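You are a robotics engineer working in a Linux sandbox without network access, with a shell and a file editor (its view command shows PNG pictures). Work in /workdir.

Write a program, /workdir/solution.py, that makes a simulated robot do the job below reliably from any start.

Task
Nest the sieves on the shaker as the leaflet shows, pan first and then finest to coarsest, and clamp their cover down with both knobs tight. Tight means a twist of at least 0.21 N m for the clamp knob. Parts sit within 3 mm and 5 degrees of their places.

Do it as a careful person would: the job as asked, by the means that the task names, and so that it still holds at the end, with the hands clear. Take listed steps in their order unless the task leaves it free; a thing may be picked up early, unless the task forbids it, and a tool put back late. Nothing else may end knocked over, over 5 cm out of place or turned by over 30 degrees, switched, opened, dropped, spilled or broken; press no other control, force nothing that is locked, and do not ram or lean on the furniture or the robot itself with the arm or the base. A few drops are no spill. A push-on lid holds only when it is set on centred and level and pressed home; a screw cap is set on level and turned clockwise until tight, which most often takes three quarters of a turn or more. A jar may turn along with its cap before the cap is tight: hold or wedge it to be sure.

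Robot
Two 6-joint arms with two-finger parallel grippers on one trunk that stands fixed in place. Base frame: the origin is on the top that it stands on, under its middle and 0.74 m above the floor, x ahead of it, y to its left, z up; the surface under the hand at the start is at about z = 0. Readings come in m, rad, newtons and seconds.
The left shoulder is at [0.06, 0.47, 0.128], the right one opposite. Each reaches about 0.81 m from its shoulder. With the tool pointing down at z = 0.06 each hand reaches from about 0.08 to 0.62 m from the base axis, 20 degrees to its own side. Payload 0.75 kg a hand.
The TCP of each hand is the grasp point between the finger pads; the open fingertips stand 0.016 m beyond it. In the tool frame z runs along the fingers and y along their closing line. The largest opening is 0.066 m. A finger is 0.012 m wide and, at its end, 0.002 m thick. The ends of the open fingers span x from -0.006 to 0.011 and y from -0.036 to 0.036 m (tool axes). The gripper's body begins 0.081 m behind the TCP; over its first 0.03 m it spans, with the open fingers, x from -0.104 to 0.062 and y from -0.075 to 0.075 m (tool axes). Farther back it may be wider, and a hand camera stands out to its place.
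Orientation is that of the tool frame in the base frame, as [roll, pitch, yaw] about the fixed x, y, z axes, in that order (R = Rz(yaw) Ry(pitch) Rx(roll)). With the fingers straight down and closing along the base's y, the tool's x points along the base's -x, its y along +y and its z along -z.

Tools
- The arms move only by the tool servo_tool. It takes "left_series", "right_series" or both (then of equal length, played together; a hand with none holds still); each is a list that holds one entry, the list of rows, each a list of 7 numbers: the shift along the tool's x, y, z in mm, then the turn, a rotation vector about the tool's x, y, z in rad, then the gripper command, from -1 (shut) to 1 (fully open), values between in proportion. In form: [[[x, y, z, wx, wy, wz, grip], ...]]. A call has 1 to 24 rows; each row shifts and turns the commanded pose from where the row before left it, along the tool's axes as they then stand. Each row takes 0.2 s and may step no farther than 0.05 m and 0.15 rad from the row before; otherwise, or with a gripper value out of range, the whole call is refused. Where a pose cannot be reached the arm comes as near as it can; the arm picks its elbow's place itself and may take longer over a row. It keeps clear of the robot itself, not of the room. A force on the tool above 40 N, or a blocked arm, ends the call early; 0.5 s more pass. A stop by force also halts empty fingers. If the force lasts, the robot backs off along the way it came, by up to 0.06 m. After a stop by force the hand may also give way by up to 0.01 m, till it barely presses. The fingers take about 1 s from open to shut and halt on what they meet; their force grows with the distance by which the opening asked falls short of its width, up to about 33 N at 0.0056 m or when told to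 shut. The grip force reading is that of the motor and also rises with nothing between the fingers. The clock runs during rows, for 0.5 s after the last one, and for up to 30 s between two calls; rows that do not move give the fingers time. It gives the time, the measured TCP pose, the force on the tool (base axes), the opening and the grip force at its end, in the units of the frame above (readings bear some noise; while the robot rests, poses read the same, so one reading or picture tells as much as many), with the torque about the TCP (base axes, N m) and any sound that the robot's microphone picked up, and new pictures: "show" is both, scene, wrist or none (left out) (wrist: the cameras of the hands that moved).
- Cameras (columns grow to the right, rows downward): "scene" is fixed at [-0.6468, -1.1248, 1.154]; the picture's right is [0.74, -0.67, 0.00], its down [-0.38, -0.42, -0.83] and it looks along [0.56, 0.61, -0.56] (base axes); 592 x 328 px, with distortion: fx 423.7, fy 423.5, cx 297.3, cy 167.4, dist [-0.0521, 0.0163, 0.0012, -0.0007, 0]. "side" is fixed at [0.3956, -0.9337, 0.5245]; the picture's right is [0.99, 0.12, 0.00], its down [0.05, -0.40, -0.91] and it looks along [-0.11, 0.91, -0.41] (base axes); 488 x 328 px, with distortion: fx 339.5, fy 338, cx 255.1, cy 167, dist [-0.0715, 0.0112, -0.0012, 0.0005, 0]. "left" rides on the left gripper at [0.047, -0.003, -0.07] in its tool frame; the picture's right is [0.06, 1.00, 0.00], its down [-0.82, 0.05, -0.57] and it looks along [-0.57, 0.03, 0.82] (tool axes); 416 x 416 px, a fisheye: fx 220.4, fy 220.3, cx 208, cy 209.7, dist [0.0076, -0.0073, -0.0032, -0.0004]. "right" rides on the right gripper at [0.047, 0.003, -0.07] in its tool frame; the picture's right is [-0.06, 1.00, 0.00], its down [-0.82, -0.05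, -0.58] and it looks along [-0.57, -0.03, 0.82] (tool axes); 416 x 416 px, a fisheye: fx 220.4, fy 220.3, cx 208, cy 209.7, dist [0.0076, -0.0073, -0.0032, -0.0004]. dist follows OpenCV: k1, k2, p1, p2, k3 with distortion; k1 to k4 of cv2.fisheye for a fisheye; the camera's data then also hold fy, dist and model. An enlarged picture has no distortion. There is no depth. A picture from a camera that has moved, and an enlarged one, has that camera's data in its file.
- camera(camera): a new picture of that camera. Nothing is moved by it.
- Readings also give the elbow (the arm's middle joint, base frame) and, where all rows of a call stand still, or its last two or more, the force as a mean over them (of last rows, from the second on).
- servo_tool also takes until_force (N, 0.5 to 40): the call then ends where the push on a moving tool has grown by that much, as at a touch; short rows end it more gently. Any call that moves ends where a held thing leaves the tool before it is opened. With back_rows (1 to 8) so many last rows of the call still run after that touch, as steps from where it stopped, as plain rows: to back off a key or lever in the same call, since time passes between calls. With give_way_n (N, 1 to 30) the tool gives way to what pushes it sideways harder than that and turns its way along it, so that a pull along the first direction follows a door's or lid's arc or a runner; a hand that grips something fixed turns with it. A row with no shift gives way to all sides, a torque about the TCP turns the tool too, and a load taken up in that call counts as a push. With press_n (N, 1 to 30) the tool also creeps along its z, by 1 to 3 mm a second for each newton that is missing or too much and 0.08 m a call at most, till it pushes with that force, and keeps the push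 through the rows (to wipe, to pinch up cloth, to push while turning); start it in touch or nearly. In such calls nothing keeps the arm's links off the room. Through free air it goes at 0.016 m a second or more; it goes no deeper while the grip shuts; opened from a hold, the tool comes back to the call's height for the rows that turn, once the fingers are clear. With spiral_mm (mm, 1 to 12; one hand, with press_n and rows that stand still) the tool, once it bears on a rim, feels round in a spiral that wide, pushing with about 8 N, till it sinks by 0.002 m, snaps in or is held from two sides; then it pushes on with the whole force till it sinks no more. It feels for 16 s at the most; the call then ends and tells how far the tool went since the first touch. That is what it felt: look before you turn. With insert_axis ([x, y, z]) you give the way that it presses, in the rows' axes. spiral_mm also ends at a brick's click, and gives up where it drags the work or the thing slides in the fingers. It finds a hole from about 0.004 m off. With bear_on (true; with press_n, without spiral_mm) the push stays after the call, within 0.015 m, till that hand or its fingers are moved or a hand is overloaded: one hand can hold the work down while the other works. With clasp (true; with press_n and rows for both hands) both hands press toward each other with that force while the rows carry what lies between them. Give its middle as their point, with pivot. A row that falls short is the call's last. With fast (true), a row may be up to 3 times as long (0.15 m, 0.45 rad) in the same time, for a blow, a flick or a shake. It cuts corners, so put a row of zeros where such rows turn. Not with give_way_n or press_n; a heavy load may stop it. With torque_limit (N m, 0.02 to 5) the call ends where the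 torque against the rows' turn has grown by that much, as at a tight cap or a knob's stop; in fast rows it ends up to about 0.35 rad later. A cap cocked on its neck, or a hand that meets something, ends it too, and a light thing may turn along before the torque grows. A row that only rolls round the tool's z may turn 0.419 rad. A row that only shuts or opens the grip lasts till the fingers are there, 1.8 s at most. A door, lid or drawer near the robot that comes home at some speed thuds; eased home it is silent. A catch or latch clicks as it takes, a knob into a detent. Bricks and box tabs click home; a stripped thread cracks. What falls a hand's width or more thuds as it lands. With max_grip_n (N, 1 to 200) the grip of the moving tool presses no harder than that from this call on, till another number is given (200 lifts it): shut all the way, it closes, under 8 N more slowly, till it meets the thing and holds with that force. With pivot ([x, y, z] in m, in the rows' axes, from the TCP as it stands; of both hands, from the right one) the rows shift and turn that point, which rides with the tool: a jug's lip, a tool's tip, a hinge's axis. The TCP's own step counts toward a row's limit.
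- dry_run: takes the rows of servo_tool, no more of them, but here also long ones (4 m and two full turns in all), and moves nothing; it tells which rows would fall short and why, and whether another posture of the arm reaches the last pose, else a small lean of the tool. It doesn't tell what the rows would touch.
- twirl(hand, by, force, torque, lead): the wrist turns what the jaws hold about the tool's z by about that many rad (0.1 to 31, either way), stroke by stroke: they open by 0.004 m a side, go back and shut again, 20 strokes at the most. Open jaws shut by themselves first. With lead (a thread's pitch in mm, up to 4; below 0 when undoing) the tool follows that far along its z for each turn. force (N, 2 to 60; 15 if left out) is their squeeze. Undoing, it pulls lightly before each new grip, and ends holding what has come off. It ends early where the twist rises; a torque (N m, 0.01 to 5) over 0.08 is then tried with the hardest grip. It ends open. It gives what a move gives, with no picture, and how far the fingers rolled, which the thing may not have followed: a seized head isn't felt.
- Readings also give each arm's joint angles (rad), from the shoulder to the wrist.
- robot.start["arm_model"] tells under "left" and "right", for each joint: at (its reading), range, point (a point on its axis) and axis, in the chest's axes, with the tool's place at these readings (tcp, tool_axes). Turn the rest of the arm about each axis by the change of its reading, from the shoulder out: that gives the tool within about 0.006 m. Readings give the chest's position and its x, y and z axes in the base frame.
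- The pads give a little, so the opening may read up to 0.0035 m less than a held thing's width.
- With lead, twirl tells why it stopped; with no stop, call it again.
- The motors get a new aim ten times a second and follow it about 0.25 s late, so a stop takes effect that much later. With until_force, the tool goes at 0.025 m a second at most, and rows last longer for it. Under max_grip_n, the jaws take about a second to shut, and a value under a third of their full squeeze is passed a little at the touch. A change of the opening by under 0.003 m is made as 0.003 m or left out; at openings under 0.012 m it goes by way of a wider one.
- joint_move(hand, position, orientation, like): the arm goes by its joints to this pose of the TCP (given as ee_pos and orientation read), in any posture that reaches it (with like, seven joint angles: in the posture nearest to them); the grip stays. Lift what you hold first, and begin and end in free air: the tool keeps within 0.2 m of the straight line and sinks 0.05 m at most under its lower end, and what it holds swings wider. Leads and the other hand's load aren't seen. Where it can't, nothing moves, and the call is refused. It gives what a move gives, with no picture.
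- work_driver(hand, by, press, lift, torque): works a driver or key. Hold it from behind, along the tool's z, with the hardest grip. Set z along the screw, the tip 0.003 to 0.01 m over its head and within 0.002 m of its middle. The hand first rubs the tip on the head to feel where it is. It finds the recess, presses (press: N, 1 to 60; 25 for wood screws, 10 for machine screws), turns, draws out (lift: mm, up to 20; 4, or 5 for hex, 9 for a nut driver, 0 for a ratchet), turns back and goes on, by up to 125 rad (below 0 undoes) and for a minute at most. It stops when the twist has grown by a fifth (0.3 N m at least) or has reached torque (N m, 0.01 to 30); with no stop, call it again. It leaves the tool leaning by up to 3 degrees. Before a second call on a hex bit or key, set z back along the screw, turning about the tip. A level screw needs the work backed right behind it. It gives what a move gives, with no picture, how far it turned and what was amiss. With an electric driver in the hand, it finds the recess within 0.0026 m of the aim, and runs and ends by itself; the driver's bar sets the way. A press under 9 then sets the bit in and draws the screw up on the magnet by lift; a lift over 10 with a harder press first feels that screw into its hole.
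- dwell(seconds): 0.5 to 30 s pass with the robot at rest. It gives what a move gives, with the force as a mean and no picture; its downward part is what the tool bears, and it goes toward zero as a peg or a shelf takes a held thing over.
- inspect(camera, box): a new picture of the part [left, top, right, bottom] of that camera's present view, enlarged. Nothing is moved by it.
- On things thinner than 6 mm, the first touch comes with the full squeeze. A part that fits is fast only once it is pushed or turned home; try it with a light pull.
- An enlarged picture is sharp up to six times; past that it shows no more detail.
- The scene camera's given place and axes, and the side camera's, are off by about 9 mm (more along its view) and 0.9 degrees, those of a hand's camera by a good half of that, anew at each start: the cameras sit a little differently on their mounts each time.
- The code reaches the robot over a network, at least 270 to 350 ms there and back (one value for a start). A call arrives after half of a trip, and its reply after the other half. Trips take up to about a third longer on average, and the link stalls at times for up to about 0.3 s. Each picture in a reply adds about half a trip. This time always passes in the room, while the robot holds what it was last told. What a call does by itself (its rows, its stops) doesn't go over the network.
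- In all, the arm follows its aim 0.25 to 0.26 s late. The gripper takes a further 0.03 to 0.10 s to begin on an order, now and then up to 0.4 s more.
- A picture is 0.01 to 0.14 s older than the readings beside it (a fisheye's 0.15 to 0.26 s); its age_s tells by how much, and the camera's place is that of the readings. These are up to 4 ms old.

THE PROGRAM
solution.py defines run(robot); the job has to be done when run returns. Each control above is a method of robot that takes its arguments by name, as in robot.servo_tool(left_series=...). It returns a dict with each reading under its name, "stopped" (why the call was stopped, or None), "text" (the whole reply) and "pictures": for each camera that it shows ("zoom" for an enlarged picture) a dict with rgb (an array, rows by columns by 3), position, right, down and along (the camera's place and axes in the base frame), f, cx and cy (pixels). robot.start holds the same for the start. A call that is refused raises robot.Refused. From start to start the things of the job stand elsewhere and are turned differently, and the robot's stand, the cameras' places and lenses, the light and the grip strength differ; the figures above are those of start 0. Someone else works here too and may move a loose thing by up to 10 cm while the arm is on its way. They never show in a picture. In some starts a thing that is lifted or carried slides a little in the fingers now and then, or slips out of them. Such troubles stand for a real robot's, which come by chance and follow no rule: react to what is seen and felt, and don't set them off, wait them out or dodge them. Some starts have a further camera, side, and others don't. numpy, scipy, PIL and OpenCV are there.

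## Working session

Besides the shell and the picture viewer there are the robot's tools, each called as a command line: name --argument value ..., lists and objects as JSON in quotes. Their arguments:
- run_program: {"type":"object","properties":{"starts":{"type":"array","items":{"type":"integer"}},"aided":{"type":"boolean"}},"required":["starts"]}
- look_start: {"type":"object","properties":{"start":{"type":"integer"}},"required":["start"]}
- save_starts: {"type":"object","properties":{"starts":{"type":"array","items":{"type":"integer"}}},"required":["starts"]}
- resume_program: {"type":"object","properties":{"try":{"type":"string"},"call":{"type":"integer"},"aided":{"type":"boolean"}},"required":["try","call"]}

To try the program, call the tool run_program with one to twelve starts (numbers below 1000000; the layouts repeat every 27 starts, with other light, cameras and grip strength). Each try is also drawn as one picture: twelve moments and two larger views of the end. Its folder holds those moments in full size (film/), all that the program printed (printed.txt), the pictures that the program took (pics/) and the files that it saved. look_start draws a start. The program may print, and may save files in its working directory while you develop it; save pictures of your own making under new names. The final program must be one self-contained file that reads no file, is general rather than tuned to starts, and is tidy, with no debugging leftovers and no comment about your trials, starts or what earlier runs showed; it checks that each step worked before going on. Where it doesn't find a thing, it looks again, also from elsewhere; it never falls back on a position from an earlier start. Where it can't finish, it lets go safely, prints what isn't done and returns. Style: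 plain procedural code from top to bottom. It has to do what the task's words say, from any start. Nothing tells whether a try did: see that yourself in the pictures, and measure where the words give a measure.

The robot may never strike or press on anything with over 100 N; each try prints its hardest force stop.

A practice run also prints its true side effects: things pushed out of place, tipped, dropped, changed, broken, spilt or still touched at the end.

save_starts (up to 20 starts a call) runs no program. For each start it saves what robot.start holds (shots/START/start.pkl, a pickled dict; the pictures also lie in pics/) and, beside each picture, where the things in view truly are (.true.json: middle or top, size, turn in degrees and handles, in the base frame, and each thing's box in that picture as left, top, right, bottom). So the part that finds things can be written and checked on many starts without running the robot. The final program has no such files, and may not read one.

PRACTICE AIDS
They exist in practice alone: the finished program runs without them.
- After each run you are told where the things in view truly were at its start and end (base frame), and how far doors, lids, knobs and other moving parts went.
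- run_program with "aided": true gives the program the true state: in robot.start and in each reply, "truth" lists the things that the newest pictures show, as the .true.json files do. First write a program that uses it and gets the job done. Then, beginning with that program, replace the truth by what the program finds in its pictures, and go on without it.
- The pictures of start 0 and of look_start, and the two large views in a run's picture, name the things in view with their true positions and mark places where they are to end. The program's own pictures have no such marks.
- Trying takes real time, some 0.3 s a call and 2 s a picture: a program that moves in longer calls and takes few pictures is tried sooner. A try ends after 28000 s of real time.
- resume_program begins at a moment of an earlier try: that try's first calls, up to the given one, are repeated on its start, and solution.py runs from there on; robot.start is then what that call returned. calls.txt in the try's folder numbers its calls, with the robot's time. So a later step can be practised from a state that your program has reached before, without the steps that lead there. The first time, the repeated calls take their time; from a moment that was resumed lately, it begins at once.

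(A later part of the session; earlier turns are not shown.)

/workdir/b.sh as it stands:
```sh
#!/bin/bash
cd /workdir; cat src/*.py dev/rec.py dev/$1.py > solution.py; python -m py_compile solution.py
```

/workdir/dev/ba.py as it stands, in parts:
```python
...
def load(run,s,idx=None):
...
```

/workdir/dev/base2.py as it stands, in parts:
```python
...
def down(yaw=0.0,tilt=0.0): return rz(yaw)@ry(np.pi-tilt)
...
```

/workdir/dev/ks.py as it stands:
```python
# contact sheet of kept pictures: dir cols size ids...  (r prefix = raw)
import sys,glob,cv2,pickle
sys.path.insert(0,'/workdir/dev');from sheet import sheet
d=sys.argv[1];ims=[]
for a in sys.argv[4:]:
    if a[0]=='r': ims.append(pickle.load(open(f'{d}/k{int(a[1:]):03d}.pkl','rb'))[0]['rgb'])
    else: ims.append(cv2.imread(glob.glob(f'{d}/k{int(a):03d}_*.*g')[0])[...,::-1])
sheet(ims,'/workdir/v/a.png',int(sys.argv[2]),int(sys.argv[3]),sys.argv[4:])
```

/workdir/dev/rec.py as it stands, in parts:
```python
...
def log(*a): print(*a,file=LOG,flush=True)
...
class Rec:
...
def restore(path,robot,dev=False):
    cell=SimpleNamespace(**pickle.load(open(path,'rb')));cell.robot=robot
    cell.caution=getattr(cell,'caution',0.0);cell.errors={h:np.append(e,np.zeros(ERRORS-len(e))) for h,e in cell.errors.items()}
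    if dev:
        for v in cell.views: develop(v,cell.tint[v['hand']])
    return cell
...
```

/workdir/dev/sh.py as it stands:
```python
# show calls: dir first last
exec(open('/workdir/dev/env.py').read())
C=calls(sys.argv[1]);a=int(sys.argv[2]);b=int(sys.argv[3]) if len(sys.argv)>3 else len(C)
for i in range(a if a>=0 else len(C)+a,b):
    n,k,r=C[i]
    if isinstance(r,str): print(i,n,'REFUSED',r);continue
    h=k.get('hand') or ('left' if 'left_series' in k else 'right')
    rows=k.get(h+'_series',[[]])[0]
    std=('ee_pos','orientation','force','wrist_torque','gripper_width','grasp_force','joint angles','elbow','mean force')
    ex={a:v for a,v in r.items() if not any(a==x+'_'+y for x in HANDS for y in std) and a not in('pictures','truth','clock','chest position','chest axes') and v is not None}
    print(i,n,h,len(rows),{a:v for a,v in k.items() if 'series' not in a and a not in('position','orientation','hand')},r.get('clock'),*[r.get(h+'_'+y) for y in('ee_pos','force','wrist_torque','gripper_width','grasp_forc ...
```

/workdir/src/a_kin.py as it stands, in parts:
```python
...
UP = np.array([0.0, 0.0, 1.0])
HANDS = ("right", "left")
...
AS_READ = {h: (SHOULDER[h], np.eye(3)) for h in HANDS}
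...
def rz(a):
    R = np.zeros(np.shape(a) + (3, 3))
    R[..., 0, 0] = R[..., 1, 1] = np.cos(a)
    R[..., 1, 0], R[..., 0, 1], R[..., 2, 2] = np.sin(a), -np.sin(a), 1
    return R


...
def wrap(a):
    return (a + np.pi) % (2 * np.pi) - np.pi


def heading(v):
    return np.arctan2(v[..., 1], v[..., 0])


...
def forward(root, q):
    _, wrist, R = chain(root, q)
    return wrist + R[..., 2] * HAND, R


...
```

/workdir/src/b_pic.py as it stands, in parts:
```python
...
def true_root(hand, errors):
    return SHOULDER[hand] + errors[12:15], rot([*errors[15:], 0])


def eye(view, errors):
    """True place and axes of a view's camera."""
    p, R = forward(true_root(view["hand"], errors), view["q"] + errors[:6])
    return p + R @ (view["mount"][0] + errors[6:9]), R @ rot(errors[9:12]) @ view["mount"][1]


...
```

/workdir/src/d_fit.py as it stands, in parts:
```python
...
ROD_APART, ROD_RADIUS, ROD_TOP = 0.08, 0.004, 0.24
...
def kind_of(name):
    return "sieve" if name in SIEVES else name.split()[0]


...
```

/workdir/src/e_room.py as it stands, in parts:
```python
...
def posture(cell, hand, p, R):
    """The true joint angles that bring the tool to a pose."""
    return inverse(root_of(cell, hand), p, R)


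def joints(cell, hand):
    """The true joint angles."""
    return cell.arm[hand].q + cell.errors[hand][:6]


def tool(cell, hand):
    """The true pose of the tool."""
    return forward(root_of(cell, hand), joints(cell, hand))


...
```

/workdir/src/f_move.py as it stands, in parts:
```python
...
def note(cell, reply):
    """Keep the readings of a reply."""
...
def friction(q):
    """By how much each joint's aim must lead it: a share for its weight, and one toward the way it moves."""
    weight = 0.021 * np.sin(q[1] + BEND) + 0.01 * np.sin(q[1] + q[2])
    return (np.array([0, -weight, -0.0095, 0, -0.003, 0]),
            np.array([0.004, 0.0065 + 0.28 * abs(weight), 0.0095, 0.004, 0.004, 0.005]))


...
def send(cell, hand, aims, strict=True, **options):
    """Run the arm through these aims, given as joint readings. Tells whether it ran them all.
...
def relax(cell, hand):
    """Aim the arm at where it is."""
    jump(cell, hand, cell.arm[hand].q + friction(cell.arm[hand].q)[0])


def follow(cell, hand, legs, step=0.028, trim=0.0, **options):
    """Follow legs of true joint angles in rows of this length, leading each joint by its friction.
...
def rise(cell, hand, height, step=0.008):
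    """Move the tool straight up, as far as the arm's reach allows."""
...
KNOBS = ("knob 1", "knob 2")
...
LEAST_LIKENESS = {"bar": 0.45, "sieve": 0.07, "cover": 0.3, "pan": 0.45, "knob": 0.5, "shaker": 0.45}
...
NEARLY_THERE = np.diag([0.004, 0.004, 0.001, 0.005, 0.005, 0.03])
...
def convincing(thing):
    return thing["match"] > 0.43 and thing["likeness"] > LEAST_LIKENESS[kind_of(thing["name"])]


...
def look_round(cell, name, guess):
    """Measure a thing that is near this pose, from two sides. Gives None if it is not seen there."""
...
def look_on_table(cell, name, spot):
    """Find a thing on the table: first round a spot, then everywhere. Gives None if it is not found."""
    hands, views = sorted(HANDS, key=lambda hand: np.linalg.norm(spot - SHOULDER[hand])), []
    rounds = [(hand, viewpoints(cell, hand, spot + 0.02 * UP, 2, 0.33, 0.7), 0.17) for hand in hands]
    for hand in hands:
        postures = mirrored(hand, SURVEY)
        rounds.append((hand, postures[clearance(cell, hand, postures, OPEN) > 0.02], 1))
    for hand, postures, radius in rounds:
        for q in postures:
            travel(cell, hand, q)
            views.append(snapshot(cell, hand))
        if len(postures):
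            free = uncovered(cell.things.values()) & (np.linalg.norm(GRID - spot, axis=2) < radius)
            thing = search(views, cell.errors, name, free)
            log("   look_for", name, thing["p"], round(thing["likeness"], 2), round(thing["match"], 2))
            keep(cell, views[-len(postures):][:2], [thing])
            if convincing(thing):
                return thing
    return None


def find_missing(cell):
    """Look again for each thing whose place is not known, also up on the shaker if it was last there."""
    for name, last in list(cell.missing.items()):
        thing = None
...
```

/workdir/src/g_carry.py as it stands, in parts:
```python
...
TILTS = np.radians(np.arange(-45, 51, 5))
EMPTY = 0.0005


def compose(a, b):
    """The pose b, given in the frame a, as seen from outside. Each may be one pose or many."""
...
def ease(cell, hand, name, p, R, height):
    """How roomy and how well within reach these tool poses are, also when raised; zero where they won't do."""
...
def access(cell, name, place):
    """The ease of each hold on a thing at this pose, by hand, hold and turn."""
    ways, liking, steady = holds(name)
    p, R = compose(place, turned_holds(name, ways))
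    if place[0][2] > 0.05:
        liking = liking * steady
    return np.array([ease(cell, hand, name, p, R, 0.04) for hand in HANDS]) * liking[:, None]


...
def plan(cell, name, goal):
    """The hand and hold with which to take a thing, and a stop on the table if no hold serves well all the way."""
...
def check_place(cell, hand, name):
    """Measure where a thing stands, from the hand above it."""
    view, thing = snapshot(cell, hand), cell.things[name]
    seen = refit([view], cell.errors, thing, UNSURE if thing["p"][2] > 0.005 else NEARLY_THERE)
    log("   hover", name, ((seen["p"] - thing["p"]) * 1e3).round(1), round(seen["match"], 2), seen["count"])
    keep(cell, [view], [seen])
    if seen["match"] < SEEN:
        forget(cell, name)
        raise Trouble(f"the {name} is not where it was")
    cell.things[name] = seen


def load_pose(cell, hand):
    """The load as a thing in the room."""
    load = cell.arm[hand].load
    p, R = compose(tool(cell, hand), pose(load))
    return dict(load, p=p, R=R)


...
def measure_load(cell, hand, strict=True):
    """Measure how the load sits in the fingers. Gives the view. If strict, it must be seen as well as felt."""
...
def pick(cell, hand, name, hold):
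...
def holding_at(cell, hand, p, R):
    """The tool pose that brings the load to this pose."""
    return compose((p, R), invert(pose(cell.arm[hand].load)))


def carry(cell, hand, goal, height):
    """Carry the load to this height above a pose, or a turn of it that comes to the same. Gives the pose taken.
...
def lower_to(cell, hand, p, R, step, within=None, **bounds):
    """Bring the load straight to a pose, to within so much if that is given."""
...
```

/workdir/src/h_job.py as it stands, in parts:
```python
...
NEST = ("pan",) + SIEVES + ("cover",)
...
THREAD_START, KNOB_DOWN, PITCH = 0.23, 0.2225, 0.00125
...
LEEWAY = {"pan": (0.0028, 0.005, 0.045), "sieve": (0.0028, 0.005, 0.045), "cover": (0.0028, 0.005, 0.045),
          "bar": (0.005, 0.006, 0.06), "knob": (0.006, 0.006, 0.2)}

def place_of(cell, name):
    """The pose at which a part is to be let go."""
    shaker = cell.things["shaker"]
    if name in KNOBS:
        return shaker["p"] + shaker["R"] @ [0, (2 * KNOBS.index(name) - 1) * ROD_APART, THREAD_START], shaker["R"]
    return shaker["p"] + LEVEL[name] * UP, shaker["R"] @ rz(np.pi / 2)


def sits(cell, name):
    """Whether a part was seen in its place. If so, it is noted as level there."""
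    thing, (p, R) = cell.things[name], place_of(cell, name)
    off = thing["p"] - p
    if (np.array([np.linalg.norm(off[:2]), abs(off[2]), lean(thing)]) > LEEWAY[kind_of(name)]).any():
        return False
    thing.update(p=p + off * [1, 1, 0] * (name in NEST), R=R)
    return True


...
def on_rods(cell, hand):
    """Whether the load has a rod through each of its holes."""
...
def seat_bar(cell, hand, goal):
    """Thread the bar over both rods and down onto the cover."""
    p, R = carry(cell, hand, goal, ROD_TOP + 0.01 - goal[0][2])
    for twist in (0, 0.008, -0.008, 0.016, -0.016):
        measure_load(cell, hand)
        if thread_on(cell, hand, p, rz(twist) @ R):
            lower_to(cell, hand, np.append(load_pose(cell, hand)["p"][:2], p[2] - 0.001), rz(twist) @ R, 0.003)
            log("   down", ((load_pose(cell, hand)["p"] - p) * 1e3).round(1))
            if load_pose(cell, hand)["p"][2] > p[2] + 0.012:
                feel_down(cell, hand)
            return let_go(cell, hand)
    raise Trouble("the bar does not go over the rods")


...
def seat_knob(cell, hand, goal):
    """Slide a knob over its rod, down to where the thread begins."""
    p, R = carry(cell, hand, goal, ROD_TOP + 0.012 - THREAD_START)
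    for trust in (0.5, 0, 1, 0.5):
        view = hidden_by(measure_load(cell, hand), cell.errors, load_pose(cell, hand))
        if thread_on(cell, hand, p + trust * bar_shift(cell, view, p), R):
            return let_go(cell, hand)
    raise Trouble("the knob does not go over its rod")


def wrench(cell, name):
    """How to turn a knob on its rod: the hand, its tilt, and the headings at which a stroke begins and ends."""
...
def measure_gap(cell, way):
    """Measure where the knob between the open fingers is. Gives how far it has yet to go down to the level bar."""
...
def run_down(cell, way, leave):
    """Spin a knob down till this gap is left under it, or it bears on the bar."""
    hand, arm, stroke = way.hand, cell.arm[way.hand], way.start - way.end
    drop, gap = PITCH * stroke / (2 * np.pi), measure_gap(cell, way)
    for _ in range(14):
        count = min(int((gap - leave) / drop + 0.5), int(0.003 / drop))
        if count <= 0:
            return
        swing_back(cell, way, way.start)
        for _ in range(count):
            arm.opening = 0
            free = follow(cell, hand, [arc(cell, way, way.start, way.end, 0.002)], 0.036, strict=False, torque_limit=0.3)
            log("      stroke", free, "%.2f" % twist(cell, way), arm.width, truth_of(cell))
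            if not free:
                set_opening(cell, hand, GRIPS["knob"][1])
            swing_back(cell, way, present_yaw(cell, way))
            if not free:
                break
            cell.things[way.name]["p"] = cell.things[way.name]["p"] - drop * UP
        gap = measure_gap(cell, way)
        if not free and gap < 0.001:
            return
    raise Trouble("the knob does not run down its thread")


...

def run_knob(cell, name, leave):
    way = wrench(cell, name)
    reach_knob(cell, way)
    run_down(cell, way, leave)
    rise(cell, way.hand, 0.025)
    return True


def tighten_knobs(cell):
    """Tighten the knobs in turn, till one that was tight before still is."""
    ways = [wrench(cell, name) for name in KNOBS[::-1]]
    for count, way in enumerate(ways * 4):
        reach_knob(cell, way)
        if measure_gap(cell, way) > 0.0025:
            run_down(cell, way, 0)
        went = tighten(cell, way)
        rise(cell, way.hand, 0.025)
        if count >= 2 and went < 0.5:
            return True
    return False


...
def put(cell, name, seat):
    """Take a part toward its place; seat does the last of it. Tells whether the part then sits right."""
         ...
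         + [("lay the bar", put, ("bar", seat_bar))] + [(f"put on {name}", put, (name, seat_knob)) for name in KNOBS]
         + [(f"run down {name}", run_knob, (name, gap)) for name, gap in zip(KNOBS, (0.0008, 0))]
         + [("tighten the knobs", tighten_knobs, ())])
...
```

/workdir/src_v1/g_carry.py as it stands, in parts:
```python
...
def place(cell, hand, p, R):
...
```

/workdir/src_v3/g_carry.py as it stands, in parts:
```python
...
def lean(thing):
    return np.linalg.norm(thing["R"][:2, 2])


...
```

```bash
cd /workdir; python - <<'E'
import re
def sub(f,a,b,n=1):
    s=open(f).read();assert s.count(a)>=1,(f,a);open(f,'w').write(s.replace(a,b) if n==0 else s.replace(a,b,n))
h='src/h_job.py';g='src/g_carry.py';f='src/f_move.py'
sub(h,'''"bar": (0.005, 0.006, 0.06), "knob": (0.006, 0.006, 0.2)}''','''"bar": (0.006, 0.006, 0.13), "knob": (0.008, 0.006, 0.25)}''')
sub(h,'''    if (np.array([np.linalg.norm(off[:2]), abs(off[2]), lean(thing)]) > LEEWAY[kind_of(name)]).any():
        return False
    thing.update(p=p + off * [1, 1, 0] * (name in NEST), R=R)
''','''    if off[2] < -0.012 or (np.array([np.linalg.norm(off[:2]), off[2], lean(thing)]) > LEEWAY[kind_of(name)]).any():
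        return False
    thing.update(p=p + off * [name in NEST, name in NEST, name in KNOBS and off[2] < -0.004], R=R)
''')
sub(h,'''    p, R = carry(cell, hand, goal, ROD_TOP + 0.01 - goal[0][2])''','''    p, R = carry(cell, hand, goal, HOVER["bar"])''')
sub(h,'''    p, R = carry(cell, hand, goal, ROD_TOP + 0.012 - THREAD_START)
''','''    p, R = carry(cell, hand, goal, HOVER["knob"])
    lower_to(cell, hand, np.append(p[:2], ROD_TOP + 0.012), R, 0.005)
''')
sub(g,'''EMPTY = 0.0005
''','''EMPTY = 0.0005
# From how high above its place a part is lowered onto the rods.
HOVER = {"bar": 0.056, "knob": 0.036}
''')
sub(g,'''    if place[0][2] > 0.05:
        liking = liking * steady
    return np.array([ease(cell, hand, name, p, R, 0.04) for hand in HANDS]) * liking[:, None]
''','''    height = 0.04
    if place[0][2] > 0.05:
        liking, height = liking * steady, HOVER.get(kind_of(name), height)
    return np.array([ease(cell, hand, name, p, R, height) for hand in HANDS]) * liking[:, None]
''')
sub(h,'''    drop, gap = PITCH * stroke / (2 * np.pi), measure_gap(cell, way)
    for _ in range(14):''','''    drop, gap, stops = PITCH * stroke / (2 * np.pi), measure_gap(cell, way), 0
    for _ in range(12):''')
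sub(h,'''        gap = measure_gap(cell, way)
        if not free and gap < 0.001:
            return
''','''        gap, stops = measure_gap(cell, way), 0 if free else stops + 1
        if not free and gap < 0.001 * stops:
            return
''')
sub(h,'''def run_knob(cell, name, leave):
    way = wrench(cell, name)
''','''def knobs_on(cell):
    """Whether both knobs are on their rods; one that is not known to be is looked for and put back."""
    lost = [name for name in KNOBS if name not in cell.things or not sits(cell, name)]
    return all(put(cell, name, seat_knob) for name in lost)


def run_knob(cell, name, leave):
    if not knobs_on(cell):
        return False
    way = wrench(cell, name)
''')
sub(h,'''    ways = [wrench(cell, name) for name in KNOBS[::-1]]
''','''    if not knobs_on(cell):
        return False
    ways = [wrench(cell, name) for name in KNOBS[::-1]]
''')
sub(h,'zip(KNOBS, (0.0008, 0))','zip(KNOBS, (0.0012, 0))')
sub(g,'UNSURE if thing["p"][2] > 0.005 else NEARLY_THERE','UNSURE if thing["p"][2] > 0.003 or lean(thing) > 0.03 else NEARLY_THERE')
sub(f,'''            if convincing(thing):
                return thing
    return None
''','''            if convincing(thing):
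                return thing
            if thing["likeness"] > LEAST_LIKENESS[kind_of(name)] and thing["match"] > 0.2:
                thing = look_round(cell, name, thing)
                if thing:
                    return thing
    return None
''')
E
cat dev/slips.py; cd dev; python slips.py 2>&1 | tail -40
```

```text
exec(open('/workdir/dev/env.py').read())
import glob
for d in sorted(glob.glob('runs/02[79]_*')+glob.glob('runs/03[1-9]_*')+glob.glob('runs/04*')) if len(sys.argv)<2 else sys.argv[1:]:
    if not os.path.exists(d+'/calls.pkl'): continue
    C=calls(d);held={h:None for h in HANDS};o=[];picks=0
    for i,(n,k,r) in enumerate(C):
        if isinstance(r,str): continue
        for h in HANDS:
            if h+'_gripper_width' not in r: continue
            rows=k.get(h+'_series',[[]])[0];w=r[h+'_gripper_width'];z=r[h+'_ee_pos'][2]
            if rows and rows[-1][6]>-0.99: held[h]=None
            elif rows and not held[h] and w>0.001 and z<0.2: held[h]=(i,r['clock'],w,np.array(r[h+'_ee_pos']));picks+=1
            if held[h] and w<0.0005:
                a=held[h];o.append('call %d (grasp %d) width %.1f after %.1f s, dz %.0f, dxy %.0f %s rows %d'%(i,a[0],a[2]*1e3,r['clock']-a[1],(z-a[3][2])*1e3,np.linalg.norm((r[h+'_ee_pos']-a[3])[:2])*1e3,(r.get('stopped') or '')[:18],len(rows)));held[h]=None
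    print(d,'picks',picks,*['\n     '+x for x in o])
```

```bash
cd /workdir; for s in 2 4 13 15 17 26; do echo "== $s"; grep -n "SAVED\|^bar" runs/031_start$s/log.txt | sed -n '8,13p' | cut -c1-150; done; grep -A40 "^bar" runs/031_start4/log.txt | head -60 | cut -c1-200
```

```text
== 2
106:SAVED 6 call 254 clock None
122:SAVED 7 call 281 clock None
138:SAVED 8 call 305 clock None
139:bar right merit 0.0144 tilt 40.0 stop None call 305
155:SAVED 9 call 333 clock None
176:SAVED 10 call 367 clock None
== 4
129:SAVED 7 call 313 clock None
145:SAVED 8 call 344 clock None
146:bar left merit 0.0194 tilt 20.0 stop None call 344
164:bar left merit 0.0214 tilt 25.0 stop None call 375
180:SAVED 9 call 402 clock None
198:SAVED 10 call 433 clock None
== 13
133:SAVED 7 call 305 clock None
149:SAVED 8 call 329 clock None
150:bar right merit 0.0162 tilt 15.0 stop None call 329
166:SAVED 9 call 353 clock None
198:SAVED 10 call 423 clock None
216:SAVED 11 call 453 clock None
== 15
115:SAVED 7 call 272 clock None
131:SAVED 8 call 299 clock None
132:bar right merit 0.0094 tilt 25.0 stop None call 299
148:SAVED 9 call 326 clock None
166:SAVED 10 call 353 clock None
188:SAVED 11 call 388 clock None
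== 17
129:SAVED 7 call 311 clock None
145:SAVED 8 call 340 clock None
146:bar left merit 0.0209 tilt 15.0 stop None call 340
160:bar left merit 0.0242 tilt 25.0 stop None call 369
179:SAVED 9 call 402 clock None
197:SAVED 10 call 427 clock None
== 26
169:SAVED 7 call 508 clock None
185:SAVED 8 call 539 clock None
186:bar right merit 0.0143 tilt 40.0 stop None call 539
202:SAVED 9 call 568 clock None
220:SAVED 10 call 594 clock None
238:SAVED 11 call 622 clock None
bar left merit 0.0194 tilt 20.0 stop None call 344
   hover bar [-1.7  0.3 -1.5] 0.92 108
      k 47 call 348 [('cover', [0.435, 0.089, 0.217], 0)] 
   load [-0.7 -1.1  0.1] turn [-1.2  0.5 -0.2] 0.87 132 width 0.0357
      k 48 call 354 [('p bar', [0.226, 0.128, 0.047], 0)] [0.7, 0.9]
   load [-1.1  2.2  0.3] turn [-0.2  3.5 -0.1] 0.83 135 width 0.0357
      k 49 call 358 [('p bar', [0.439, 0.093, 0.257], 2)] 
   above [-0.8 -0.2  4.9]
   load [ 0.  -0.2 -0. ] turn [ 0.  -0.6  0.1] 0.82 135 width 0.0357
      k 50 call 362 [('p bar', [0.435, 0.09, 0.235], 2)] [1.0]
   rods: aside 1.2 middle -11.7 highest -11.6
   rods: aside 1.2 middle -11.7 highest -11.6
   on [  0.1  -1.2 -11.7]
   down [-0.6 -1.1  0.8]
   placed bar [-1.3 -1.2 -0.1] lean 4.4 0.82 183
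      k 51 call 368 [('p bar', [0.434, 0.09, 0.217], 0)] 
   round bar [ 2.   0.6 -0.5] lean 6.3 0.66
      k 53 call 375 [('p bar', [0.434, 0.09, 0.217], 0)] 
bar left merit 0.0214 tilt 25.0 stop None call 375
   hover bar [-1.4 -0.7  0.7] 0.82 179
      k 54 call 379 [('p bar', [0.434, 0.09, 0.217], 0)] 
   load [-0.1  0.5  0.5] turn [ 0.1  1.3 -0. ] 0.8 131 width 0.0357
      k 55 call 386 [('p bar', [0.437, 0.09, 0.254], 1)] [1.5, 0.5, 0.4]
   load [-0.1  0.3  0.2] turn [0.1 0.7 0. ] 0.81 132 width 0.0357
      k 56 call 389 [('p bar', [0.439, 0.091, 0.251], 2)] 
   above [0.8 0.2 5.8]
   load [ 0.1 -0.1 -0.2] turn [-0.2 -1.3 -0.2] 0.83 134 width 0.0357
      k 57 call 396 [('p bar', [0.434, 0.091, 0.232], 3)] [1.1, 1.6, 1.9, 1.0]
   rods: aside 0.2 middle -14.0 highest -13.9
   rods: aside 0.2 middle -14.0 highest -13.9
   on [ -0.2  -0.1 -14. ]
   down [-0.4  0.5  1.3]
   placed bar [-0.8  0.3  0.2] lean 1.4 0.78 138
      k 58 call 402 [('p bar', [0.434, 0.091, 0.217], 0)] 
SAVED 9 call 402 clock None
knob 1 right merit 0.0230 tilt 40.0 stop None call 402
   hover knob 1 [ 0.4 -0.3 -0.1] 0.8 60
      k 59 call 406 [('p bar', [0.434, 0.091, 0.217], 0)] 
   load [-1.5  1.7  1.2] turn [-0.  -0.8  1.8] 0.79 126 width 0.0269
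      k 61 call 416 [(' knob', [0.492, -0.145, 0.051], 1)] [1.1, 0.7, 1.3, 1.3, 0.2]
   load [-0.1  0.5 -0.2] turn [-0.3  0.3 -0.4] 0.82 126 width 0.0269
      k 63 call 420 [(' knob', [0.434, 0.009, 0.261], 1)] 
   bar [-2.2  0.8  0.3] 0.67 138
      k 64 call 420 [(' knob', [0.434, 0.009, 0.261], 1)] 
   above [-0.8 -0.   2. ]
   load [-0.  -0.1  0. ] turn [ 0.1 -0.4 -0. ] 0.83 126 width 0.0269
      k 66 call 428 [(' knob', [0.435, 0.01, 0.241], 0)] [1.7, 1.3, 2.6, 1.0]
   rods: aside 1.5 middle -9.5 highest -9.5
   rods: aside 1.5 middle -9.5 highest -9.5
   on [-0.4  0.  -9.5]
   placed knob 1 [ 0.9  2.7 -1.1] lean 1.3 0.77 62
      k 67 call 433 [(' knob', [0.435, 0.01, 0.241], 0)] 
SAVED 10 call 433 clock None
knob 2 left merit 0.0329 tilt 25.0 stop None call 433
   hover knob 2 [-0.1  0.6 -0.7] 0.68 31
      k 68 call 438 [(' knob', [0.435, 0.01, 0.241], 0)] 
   load [-1.7 -0.7  0. ] turn [-0.2 -0.   1.8] 0.77 126 width 0.0269
      k 70 call 445 [(' knob', [0.223, 0.009, 0.054], 0)] [0.8, 1.0]
   load [ 0.1  0.2 -0.7] turn [-0.3  0.3  0.7] 0.79 122 width 0.0269
```

```bash
cd /workdir; cat > dev/x_bar.py <<'E'
def wiggle(cell, hand, top, R, radius=0.004, turns=3, yaw=0.015, step=0.002):
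    share = np.linspace(0, 1, 120)
    a = 2 * np.pi * turns * share
    swell = np.minimum(share * 1.2, (1 - share) * 6).clip(0, 1)
    p = top + (radius * swell)[:, None] * np.stack([np.cos(a), np.sin(a), 0 * a], 1)
    follow(cell, hand, [posture(cell, hand, *holding_at(cell, hand, p, rz(yaw * swell * np.sin(1.7 * a)) @ R))], step, 0.015)
def state(cell, hand, tag, p):
    measure_load(cell, hand, strict=False)
    l=load_pose(cell,hand);t=[x for x in cell.robot.last['truth'] if 'bar' in x['name']]
    log('@',tag,'xy',((l['p']-p)[:2]*1e3).round(1),'z %.1f'%((l['p'][2]-ROD_TOP)*1e3),'ends %.1f'%(80*l['R'][2,0]),'yaw %.1f'%(1e3*ROD_APART*wrap(2*(heading(l['R'][:,0])-heading(cell.things['shaker']['R'][:,1])))/2),'F',cell.arm[hand].force,[(x['centre'],x['yaw'],x.get('tilt')) for x in t])
    return on_rods(cell,hand)
def run(robot):
    robot=Rec(robot);cell=restore(CELLF,robot);note(cell,robot.start);cell.n0=0
    goal=place_of(cell,'bar');hand,hold,stop=plan(cell,'bar',goal);pick(cell,hand,'bar',hold)
    p,R0=carry(cell,hand,goal,HOVER['bar'])
    for method in METHODS:
      for dx,dy,dw in [(0,0,0),(2,0,0),(-2,0,0),(0,2,0),(0,-2,0),(1.2,0,0.015),(-1.2,0,0.015),(2,2,-0.01),(-2,-2,-0.01)]:
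        try:
            measure_load(cell,hand,strict=False)
            R=rz(dw)@R0;top=np.array([p[0]+dx/1e3,p[1]+dy/1e3,ROD_TOP])
            lower_to(cell, hand, top + 0.004 * UP, R, 0.003, 0.0009, lean=0.018)
            lower_to(cell, hand, top - 0.010 * UP, R, 0.003)
            log('@ TRIAL',method,dx,dy,dw)
            if not state(cell,hand,'  direct',p):
                if method=='wiggle': wiggle(cell,hand,load_pose(cell,hand)['p'],R) if 0 else wiggle2(cell,hand)
                else:
                    arm=cell.arm[hand];relax(cell,hand);down = forward(AS_READ[hand], arm.aim)[1].T @ -UP
                    send(cell, hand, [arm.aim] * 5, strict=False, press_n=method, spiral_mm=4, insert_axis=down.tolist());arm.lost=True
                    log('@    ',[(k, v) for k, v in cell.robot.last.items() if "touch" in k], (cell.robot.last["stopped"] or "")[30:120])
                log('@   ->',state(cell,hand,'  after ',p))
            l=load_pose(cell,hand)
            lower_to(cell, hand, np.append(l["p"][:2], ROD_TOP + 0.014), R, 0.003)
        except Trouble as e:
            log('@ TROUBLE',e);rise(cell,hand,0.02)
def wiggle2(cell, hand, radius=0.004, turns=3, yaw=0.015):
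    arm=cell.arm[hand];share=np.linspace(0,1,25)[1:];a=2*np.pi*turns*share
    swell=np.minimum(0.3+share,(1-share)*6).clip(0,1)
    p,R=tool(cell,hand);mid=load_pose(cell,hand)['p'];T=rz(yaw*swell*np.sin(1.7*a))
    q=posture(cell,hand,mid+(radius*swell)[:,None]*np.stack([np.cos(a),np.sin(a),0*a],1)+T@(p-mid),T@R)
    dq=q-joints(cell,hand);side=np.sign(np.diff(dq,axis=0,prepend=0*dq[:1]))
    band=friction(arm.q)[1]
    aims=arm.aim+dq+0.6*band*(side-arm.side)*[1,0,0,1,1,1]
    send(cell,hand,list(aims[:-1])+[arm.aim])
E
cat > dev/x1.py <<'E'
exec(open('/workdir/dev/x_bar.py').read()) if 0 else None
E
(cat dev/x_bar.py; echo "CELLF='../031_start2/cell_8.pkl';METHODS=['wiggle',2]") > dev/x1.py; ./b.sh x1; python dev/sh.py runs/031_start2 303 306
```

```text
303 servo_tool left 2 {} 585.8 [0.431, 0.0358, 0.2775] [-5.4, 6.6, -3.3] [0.09, 0.01, 0.1] 0.0658 0.0 {"left joints allow a turn about the tool's z of": [3.491, -2.443]}
304 dwell right 0 {'seconds': 0.5} 587.2 [0.3347, -0.4623, 0.305] [0.0, 0.9, -0.4] [0.01, 0.01, 0.03] 0.0661 0.1 {}
305 camera right 0 {'camera': 'left'} None None None None None None {'taken': ''}
```

resume_program --try "031_start2" --call 304 --aided true

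```text
start 2: the program ran to its end; ended at 1114 s after 259 calls; force stops 0; side effects: nest bar is still touched; picture: runs/032_start2/film.png
truly, at the start (base frame, m): catch pan middle [0.424, -0.344, 0.015], turned 169.0 degrees; nesting sieve middle [0.215, 0.396, 0.015], turned -128.0 degrees; nesting sieve middle [0.243, -0.128, 0.015], turned -161.0 degrees; nesting sieve middle [0.422, 0.236, 0.015], turned 123.0 degrees; nesting sieve middle [0.133, -0.297, 0.015], turned 86.0 degrees; nesting sieve middle [0.162, 0.179, 0.015], turned 43.0 degrees; nest cover middle [0.412, 0.459, 0.015], turned -115.0 degrees; clamp bar middle [0.587, -0.004, 0.006], turned -101.0 degrees; clamp knob middle [0.166, -0.007, 0.011], turned -115.0 degrees; clamp knob middle [0.556, -0.169, 0.011], turned -59.0 degrees; leaflet middle [0.654, 0.342, 0.133], turned -84.0 degrees
truly, at the end (base frame, m): catch pan middle [0.436, 0.041, 0.082], turned -135.0 degrees; nesting sieve middle [0.435, 0.041, 0.104], turned 130.0 degrees; nesting sieve middle [0.435, 0.04, 0.126], turned 129.0 degrees; nesting sieve middle [0.436, 0.04, 0.148], turned 169.0 degrees; nesting sieve middle [0.436, 0.039, 0.17], turned 85.0 degrees; nesting sieve middle [0.436, 0.039, 0.192], turned 111.0 degrees; nest cover middle [0.436, 0.039, 0.217], turned -85.0 degrees; clamp bar middle [0.433, 0.04, 0.253], turned -89.0 degrees; clamp knob middle [0.166, -0.007, 0.011], turned -115.0 degrees; clamp knob middle [0.556, -0.169, 0.011], turned -59.0 degrees; leaflet middle [0.654, 0.342, 0.133], turned -84.0 degrees
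```

```bash
cd /workdir; grep "^@" runs/032_start2/log.txt | cut -c1-170; cat runs/032_start2/printed.txt | tail -5
```

```text
@ TRIAL wiggle 0 0 0
@   direct xy [0.9 2.2] z 1.2 ends 0.3 yaw -0.2 F [13.6 12.   9.2] [([0.436, 0.042, 0.248], -90.0, 2)]
@   after  xy [-1.  -0.7] z -8.0 ends -2.8 yaw 0.3 F [-9.6 -7.5 -8.9] [([0.434, 0.04, 0.239], -90.0, 3)]
@   -> True
@ TRIAL wiggle 2 0 0
@   direct xy [4.4 0.6] z 1.5 ends 0.3 yaw -1.2 F [11.6 11.1  7. ] [([0.439, 0.041, 0.248], -91.0, 1)]
@   after  xy [ 1.4 -1.1] z -3.4 ends 5.7 yaw -0.8 F [-1.5 -2.  -3.4] [([0.436, 0.039, 0.243], -91.0, 4)]
@   -> False
@ TRIAL wiggle -2 0 0
@   direct xy [-3.1  1.4] z 0.9 ends 0.4 yaw 0.3 F [12.6 10.6  8.7] [([0.432, 0.042, 0.248], -90.0, 2)]
@   after  xy [-0.8 -1. ] z -10.0 ends -0.8 yaw -0.1 F [-3.5 -3.5 -9.2] [([0.434, 0.039, 0.237], -90.0, 2)]
@   -> True
@ TRIAL wiggle 0 2 0
@   direct xy [1.9 3.3] z 1.3 ends 0.2 yaw -0.3 F [13.1 12.2  7.4] [([0.437, 0.044, 0.248], -90.0, 2)]
@   after  xy [0.5 0.5] z -8.3 ends -1.0 yaw 0.6 F [-6.6 -7.5 -8.7] [([0.436, 0.041, 0.238], -90.0, 2)]
@   -> True
@ TRIAL wiggle 0 -2 0
@   direct xy [-0.7 -1. ] z -9.7 ends -0.1 yaw 0.2 F [14.5 13.2  2.1] [([0.435, 0.04, 0.237], -90.0, 1)]
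@ TRIAL wiggle 1.2 0 0.015
@   direct xy [3.3 0.8] z 1.5 ends 0.5 yaw 0.9 F [11.3 10.2  6. ] [([0.438, 0.041, 0.248], -90.0, 2)]
@   after  xy [ 0.7 -0.9] z -9.3 ends -3.3 yaw 0.5 F [-4.5 -3.6 -8.1] [([0.436, 0.04, 0.237], -90.0, 3)]
@   -> True
@ TRIAL wiggle -1.2 0 0.015
@   direct xy [ 0.4 -0.2] z -15.8 ends -1.6 yaw 0.5 F [11.7  8.9  0.9] [([0.436, 0.04, 0.231], -90.0, 1)]
@ TRIAL wiggle 2 2 -0.01
@   direct xy [2.2 2.2] z 1.5 ends 0.5 yaw -0.8 F [10.8  8.   6.9] [([0.437, 0.042, 0.248], -91.0, 1)]
@   after  xy [ 0.2 -0.6] z -11.8 ends -1.2 yaw 0.2 F [-0.2 -1.2 -3.2] [([0.435, 0.04, 0.235], -90.0, 1)]
@   -> True
@ TRIAL wiggle -2 -2 -0.01
@   direct xy [-2.  -1.3] z -3.0 ends -4.1 yaw -1.2 F [11.6  9.5  4.8] [([0.433, 0.04, 0.244], -91.0, 4)]
@   after  xy [-5.  -0.6] z -6.2 ends -7.4 yaw -2.1 F [-1.8 -0.2 -4.4] [([0.431, 0.04, 0.24], -92.0, 6)]
@   -> False
@ TRIAL 2 0 0 0
@   direct xy [ 0.4 -0.6] z -11.6 ends 0.9 yaw -2.0 F [-1.9 -0.6  1.5] [([0.436, 0.04, 0.232], -90.0, 1)]
@ TRIAL 2 2 0 0
@   direct xy [2.4 1.4] z 1.7 ends 0.6 yaw 0.1 F [ 5.1  2.9 10.8] [([0.443, 0.041, 0.248], -90.0, 0)]
@     [('the right tool went since the first touch', [0.0001, 0.0075, -0.0007])] 
@   after  xy [3.6 9.4] z 11.8 ends 9.1 yaw 0.5 F [-1.9 -4.8  8. ] [([0.444, 0.049, 0.248], -90.0, 0)]
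@   -> False
@ TRIAL 2 -2 0 0
@   direct xy [0.2 1.6] z 1.2 ends 0.1 yaw -1.4 F [6.2 3.8 9.6] [([0.442, 0.041, 0.248], -92.0, 1)]
@     [('the right tool went since the first touch', [-0.0016, 0.0057, -0.0006])] 
@   after  xy [-0.6  7.1] z 10.9 ends 8.3 yaw -2.2 F [-6.4 -2.5  4. ] [([0.441, 0.047, 0.248], -93.0, 1)]
@   -> False
@ TRIAL 2 0 2 0
@   direct xy [1.9 2.6] z 9.6 ends 6.9 yaw 0.3 F [4.5 1.8 9.2] [([0.446, 0.042, 0.248], -93.0, 1)]
@     [('the right tool went since the first touch', [-0.0016, 0.0069, -0.0007])] 
@   after  xy [1.6 9.4] z 18.8 ends 14.9 yaw -0.1 F [-6.2 -2.8  4.8] [([0.445, 0.05, 0.248], -93.0, 1)]
@   -> False
@ TRIAL 2 0 -2 0
@   direct xy [  0.5 -13.1] z 2.3 ends 1.1 yaw 1.5 F [ 5.1  1.7 12.5] [([0.443, 0.026, 0.248], -92.0, 1)]
@     [('the right tool went since the first touch', [0.0007, -0.0086, -0.0039])] 
@   after  xy [  1.9 -21.4] z -9.2 ends -2.9 yaw 0.4 F [10.4  9.   7.9] [([0.445, 0.018, 0.241], -93.0, 8)]
@   -> False
@ TRIAL 2 1.2 0 0.015
@   direct xy [0.2 4.3] z 23.4 ends 16.1 yaw 3.5 F [-6.4 -4.9  1.4] [([0.446, 0.033, 0.248], -93.0, 0)]
@     [('the right tool went since the first touch', [-0.0014, 0.0038, -0.0008])] 
@   after  xy [-0.4 -5.4] z 29.6 ends 23.9 yaw 2.8 F [4.4 8.2 6.8] [([0.445, 0.037, 0.248], -92.0, 1)]
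@   -> False
@ TRIAL 2 -1.2 0 0.015
@   direct xy [ 2.3 -3.3] z 1.0 ends 0.5 yaw -1.3 F [ 0.6 -2.4 17.7] [([0.443, 0.036, 0.249], -95.0, 5)]
@     [('the right tool went since the first touch', [-0.0015, 0.0015, -0.0103])]  it sank and bears again, or is held from two sides; the commanded pose is now the measu
@   after  xy [ 6.9 -0.3] z -4.9 ends 8.3 yaw -6.3 F [-3.7 -1.3 -4.4] [([0.441, 0.039, 0.242], -94.0, 8)]
@   -> False
@ TRIAL 2 2 2 -0.01
@   direct xy [3.2 1.9] z 1.6 ends 0.2 yaw -1.4 F [11.5  9.8  4.8] [([0.438, 0.043, 0.248], -91.0, 1)]
@     [('the right tool went since the first touch', [-0.0033, -0.0036, -0.0219])]  it sank and bears again, or is held from two sides; the commanded pose is now the meas
@   after  xy [-0.2  0.6] z -16.7 ends 10.0 yaw -0.2 F [-6.  -4.7 -3.3] [([0.434, 0.04, 0.23], -90.0, 7)]
@   -> True
@ TRIAL 2 -2 -2 -0.01
@   direct xy [-2.2 -0.8] z 0.1 ends -0.3 yaw -1.0 F [11.6 10.2  5.6] [([0.433, 0.039, 0.247], -91.0, 2)]
@     [('the right tool went since the first touch', [0.0004, 0.0014, -0.0052])]  it sank and bears again, or is held from two sides; the commanded pose is now the measur
@   after  xy [ 0.1 -5.2] z -9.7 ends -12.0 yaw -3.1 F [-4.5 -3.3 -3. ] [([0.434, 0.041, 0.236], -91.0, 9)]
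@   -> False
```

```bash
cd /workdir; grep -n -B3 -A14 "TRIAL 2 2 0 0" runs/032_start2/log.txt | cut -c1-190
```

```text
110-   rods: aside 0.7 middle -11.6 highest -10.7
111-   load [-3.   0.2 -0.2] turn [-0.2  0.1  1.1] 0.74 75 width 0.0353
112-      k 30 call 141 [('p bar', [0.436, 0.04, 0.257], 2)] 
113:@ TRIAL 2 2 0 0
114-   load [-2.3 -0.3 -1.9] turn [-1.   0.6  0.6] 0.7 74 width 0.0353
115-      k 31 call 146 [('p bar', [0.443, 0.041, 0.248], 0)] [1.6, 0.5]
116-@   direct xy [2.4 1.4] z 1.7 ends 0.6 yaw 0.1 F [ 5.1  2.9 10.8] [([0.443, 0.041, 0.248], -90.0, 0)]
117-   rods: aside 2.8 middle 1.7 highest 2.4
118-@     [('the right tool went since the first touch', [0.0001, 0.0075, -0.0007])] 
119-   load [-0.  -0.5  9.5] turn [4.3 0.4 1. ] 0.78 77 width 0.0353
120-      k 32 call 150 [('p bar', [0.444, 0.049, 0.248], 0)] 
121-@   after  xy [3.6 9.4] z 11.8 ends 9.1 yaw 0.5 F [-1.9 -4.8  8. ] [([0.444, 0.049, 0.248], -90.0, 0)]
122-   rods: aside 10.0 middle 11.8 highest 20.9
123-@   -> False
124-   load [-1.5 -0.4 -8. ] turn [-2.6  0.5  1.4] 0.68 83 width 0.0353
125-      k 33 call 154 [('p bar', [0.443, 0.049, 0.252], 3)] 
126-@ TRIAL 2 -2 0 0
127-   load [-0.2  0.2 -1.2] turn [-1.5  0.1 -0.4] 0.75 75 width 0.0353
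```

```bash
cd /workdir; python dev/ks.py runs/032_start2 3 520 29 30 31 32 r31 r32
```

```text
(no output)
```

View /workdir/v/a.png

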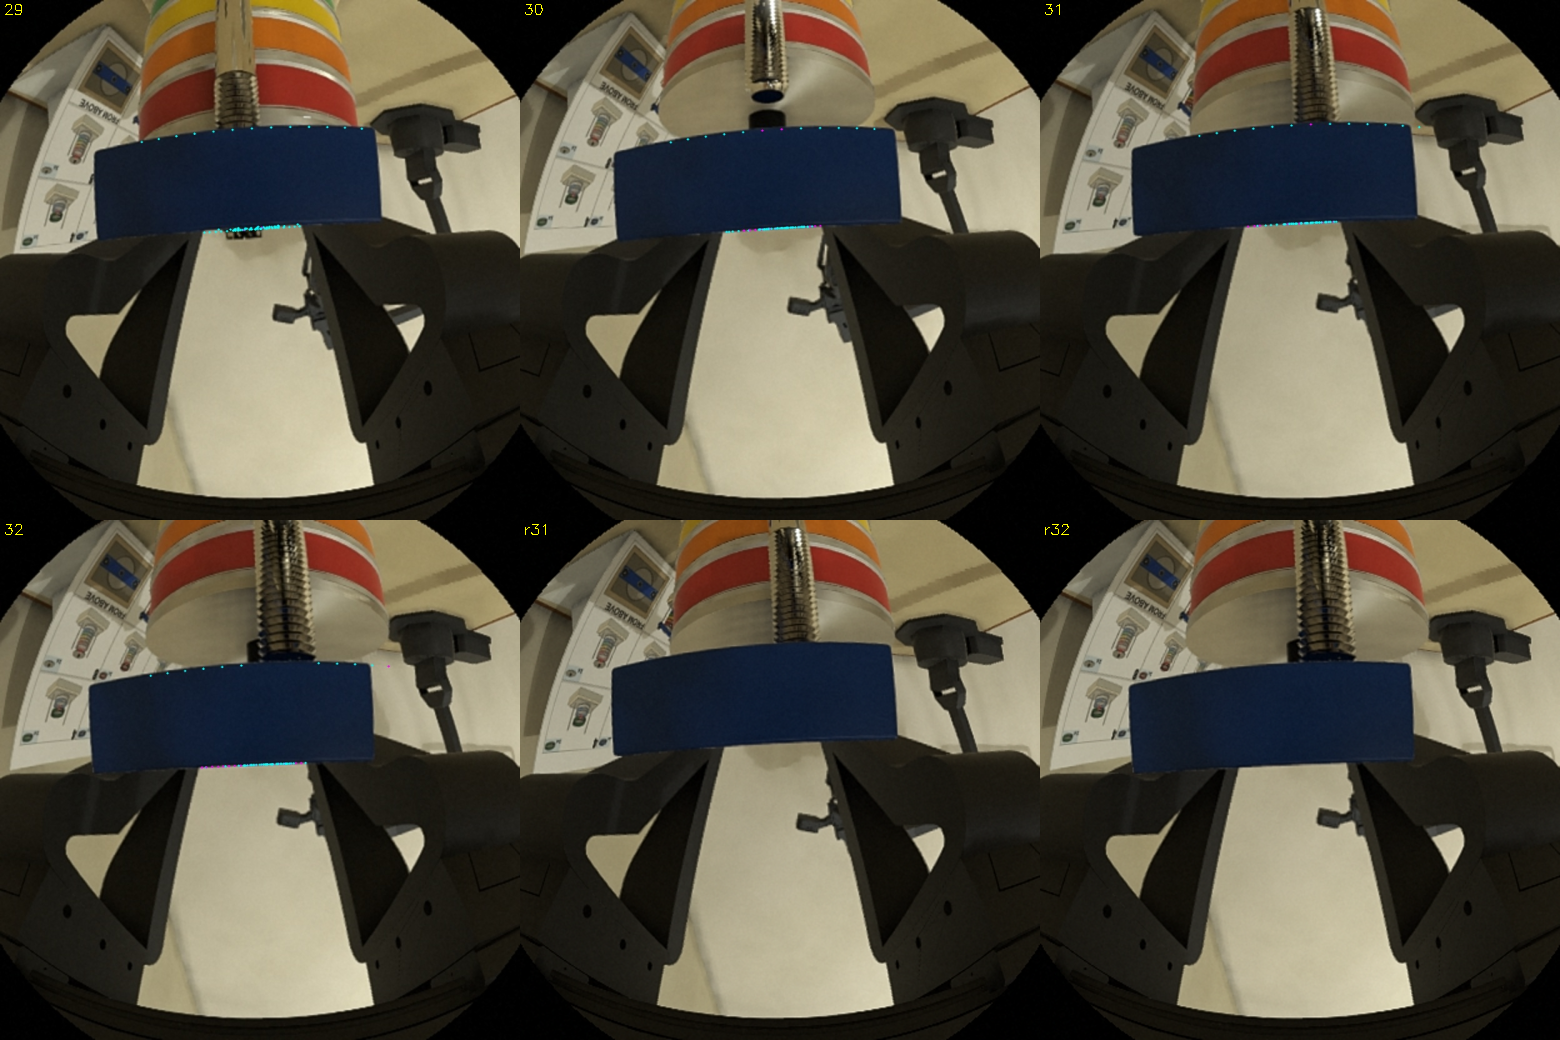

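```bash
cd /workdir; cat > dev/t60.py <<'E'
exec(open('/workdir/dev/env.py').read())
for d in sorted(glob.glob('runs/031_*')+glob.glob('runs/029_*')):
    try: c=restore(d+'/cell_0.pkl',None)
    except Exception as e: continue
    print(d,[(c.mount[h][0].round(3),c.mount[h][1][:,2].round(2)) for h in HANDS])
v,things,err,tint=pickle.load(open('runs/032_start2/k029.pkl','rb'))
pl,ax=eye(v,err[v['hand']]);t=things[0];print(t['R'].T@(pl-t['p']))
p,R=forward(true_root(v['hand'],err[v['hand']]),v['q']+err[v['hand']][:6]);print(t['R'].T@(p-t['p']),t['R'].T@R)
E
python dev/t60.py
```

```text
runs/029_start12 [(array([ 0.047,  0.002, -0.07 ]), array([-0.57, -0.04,  0.82])), (array([ 0.047, -0.004, -0.071]), array([-0.57,  0.03,  0.82]))]
runs/029_start13 [(array([ 0.047,  0.004, -0.071]), array([-0.57, -0.03,  0.82])), (array([ 0.046, -0.002, -0.071]), array([-0.57,  0.03,  0.82]))]
runs/029_start15 [(array([ 0.047,  0.001, -0.07 ]), array([-0.58, -0.03,  0.82])), (array([ 0.048, -0.004, -0.071]), array([-0.58,  0.04,  0.82]))]
runs/029_start17 [(array([ 0.047,  0.002, -0.07 ]), array([-0.57, -0.04,  0.82])), (array([ 0.047, -0.004, -0.071]), array([-0.57,  0.03,  0.82]))]
runs/029_start19 [(array([ 0.046,  0.002, -0.071]), array([-0.57, -0.03,  0.82])), (array([ 0.047, -0.004, -0.071]), array([-0.57,  0.03,  0.82]))]
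runs/029_start2 [(array([ 0.048,  0.002, -0.07 ]), array([-0.57, -0.03,  0.82])), (array([ 0.048, -0.003, -0.07 ]), array([-0.57,  0.03,  0.82]))]
runs/029_start24 [(array([ 0.047,  0.002, -0.07 ]), array([-0.57, -0.04,  0.82])), (array([ 0.047, -0.004, -0.071]), array([-0.57,  0.03,  0.82]))]
runs/029_start26 [(array([ 0.047,  0.004, -0.071]), array([-0.57, -0.03,  0.82])), (array([ 0.047, -0.002, -0.07 ]), array([-0.57,  0.03,  0.82]))]
runs/029_start3 [(array([ 0.047,  0.004, -0.07 ]), array([-0.57, -0.03,  0.82])), (array([ 0.046, -0.002, -0.071]), array([-0.57,  0.04,  0.82]))]
runs/029_start4 [(array([ 0.048,  0.003, -0.07 ]), array([-0.57, -0.04,  0.82])), (array([ 0.048, -0.001, -0.071]), array([-0.57,  0.03,  0.82]))]
runs/029_start8 [(array([ 0.047,  0.002, -0.071]), array([-0.57, -0.03,  0.82])), (array([ 0.048, -0.004, -0.071]), array([-0.57,  0.04,  0.82]))]
runs/029_start9 [(array([ 0.046,  0.003, -0.071]), array([-0.57, -0.04,  0.82])), (array([ 0.047, -0.003, -0.07 ]), array([-0.57,  0.03,  0.82]))]
runs/031_start12 [(array([ 0.047,  0.002, -0.07 ]), array([-0.57, -0.04,  0.82])), (array([ 0.047, -0.004, -0.071]), array([-0.57,  0.03,  0.82]))]
runs/031_start13 [(array([ 0.047,  0.004, -0.071]), array([-0.57, -0.03,  0.82])), (array([ 0.046, -0.002, -0.071]), array([-0.57,  0.03,  0.82]))]
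runs/031_start15 [(array([ 0.047,  0.001, -0.07 ]), array([-0.58, -0.03,  0.82])), (array([ 0.048, -0.004, -0.071]), array([-0.58,  0.04,  0.82]))]
runs/031_start17 [(array([ 0.047,  0.002, -0.07 ]), array([-0.57, -0.04,  0.82])), (array([ 0.047, -0.004, -0.071]), array([-0.57,  0.03,  0.82]))]
runs/031_start2 [(array([ 0.048,  0.002, -0.07 ]), array([-0.57, -0.03,  0.82])), (array([ 0.048, -0.003, -0.07 ]), array([-0.57,  0.03,  0.82]))]
runs/031_start24 [(array([ 0.047,  0.002, -0.07 ]), array([-0.57, -0.04,  0.82])), (array([ 0.047, -0.004, -0.071]), array([-0.57,  0.03,  0.82]))]
runs/031_start26 [(array([ 0.047,  0.004, -0.071]), array([-0.57, -0.03,  0.82])), (array([ 0.047, -0.002, -0.07 ]), array([-0.57,  0.03,  0.82]))]
runs/031_start4 [(array([ 0.048,  0.003, -0.07 ]), array([-0.57, -0.04,  0.82])), (array([ 0.048, -0.001, -0.071]), array([-0.57,  0.03,  0.82]))]
[-0.1277 -0.0004  0.0123]
[-0.0387 -0.0016  0.0154] [[-0.4713 -0.0441  0.8809]
 [-0.0123  0.999   0.0434]
 [-0.8819  0.0096 -0.4713]]
```

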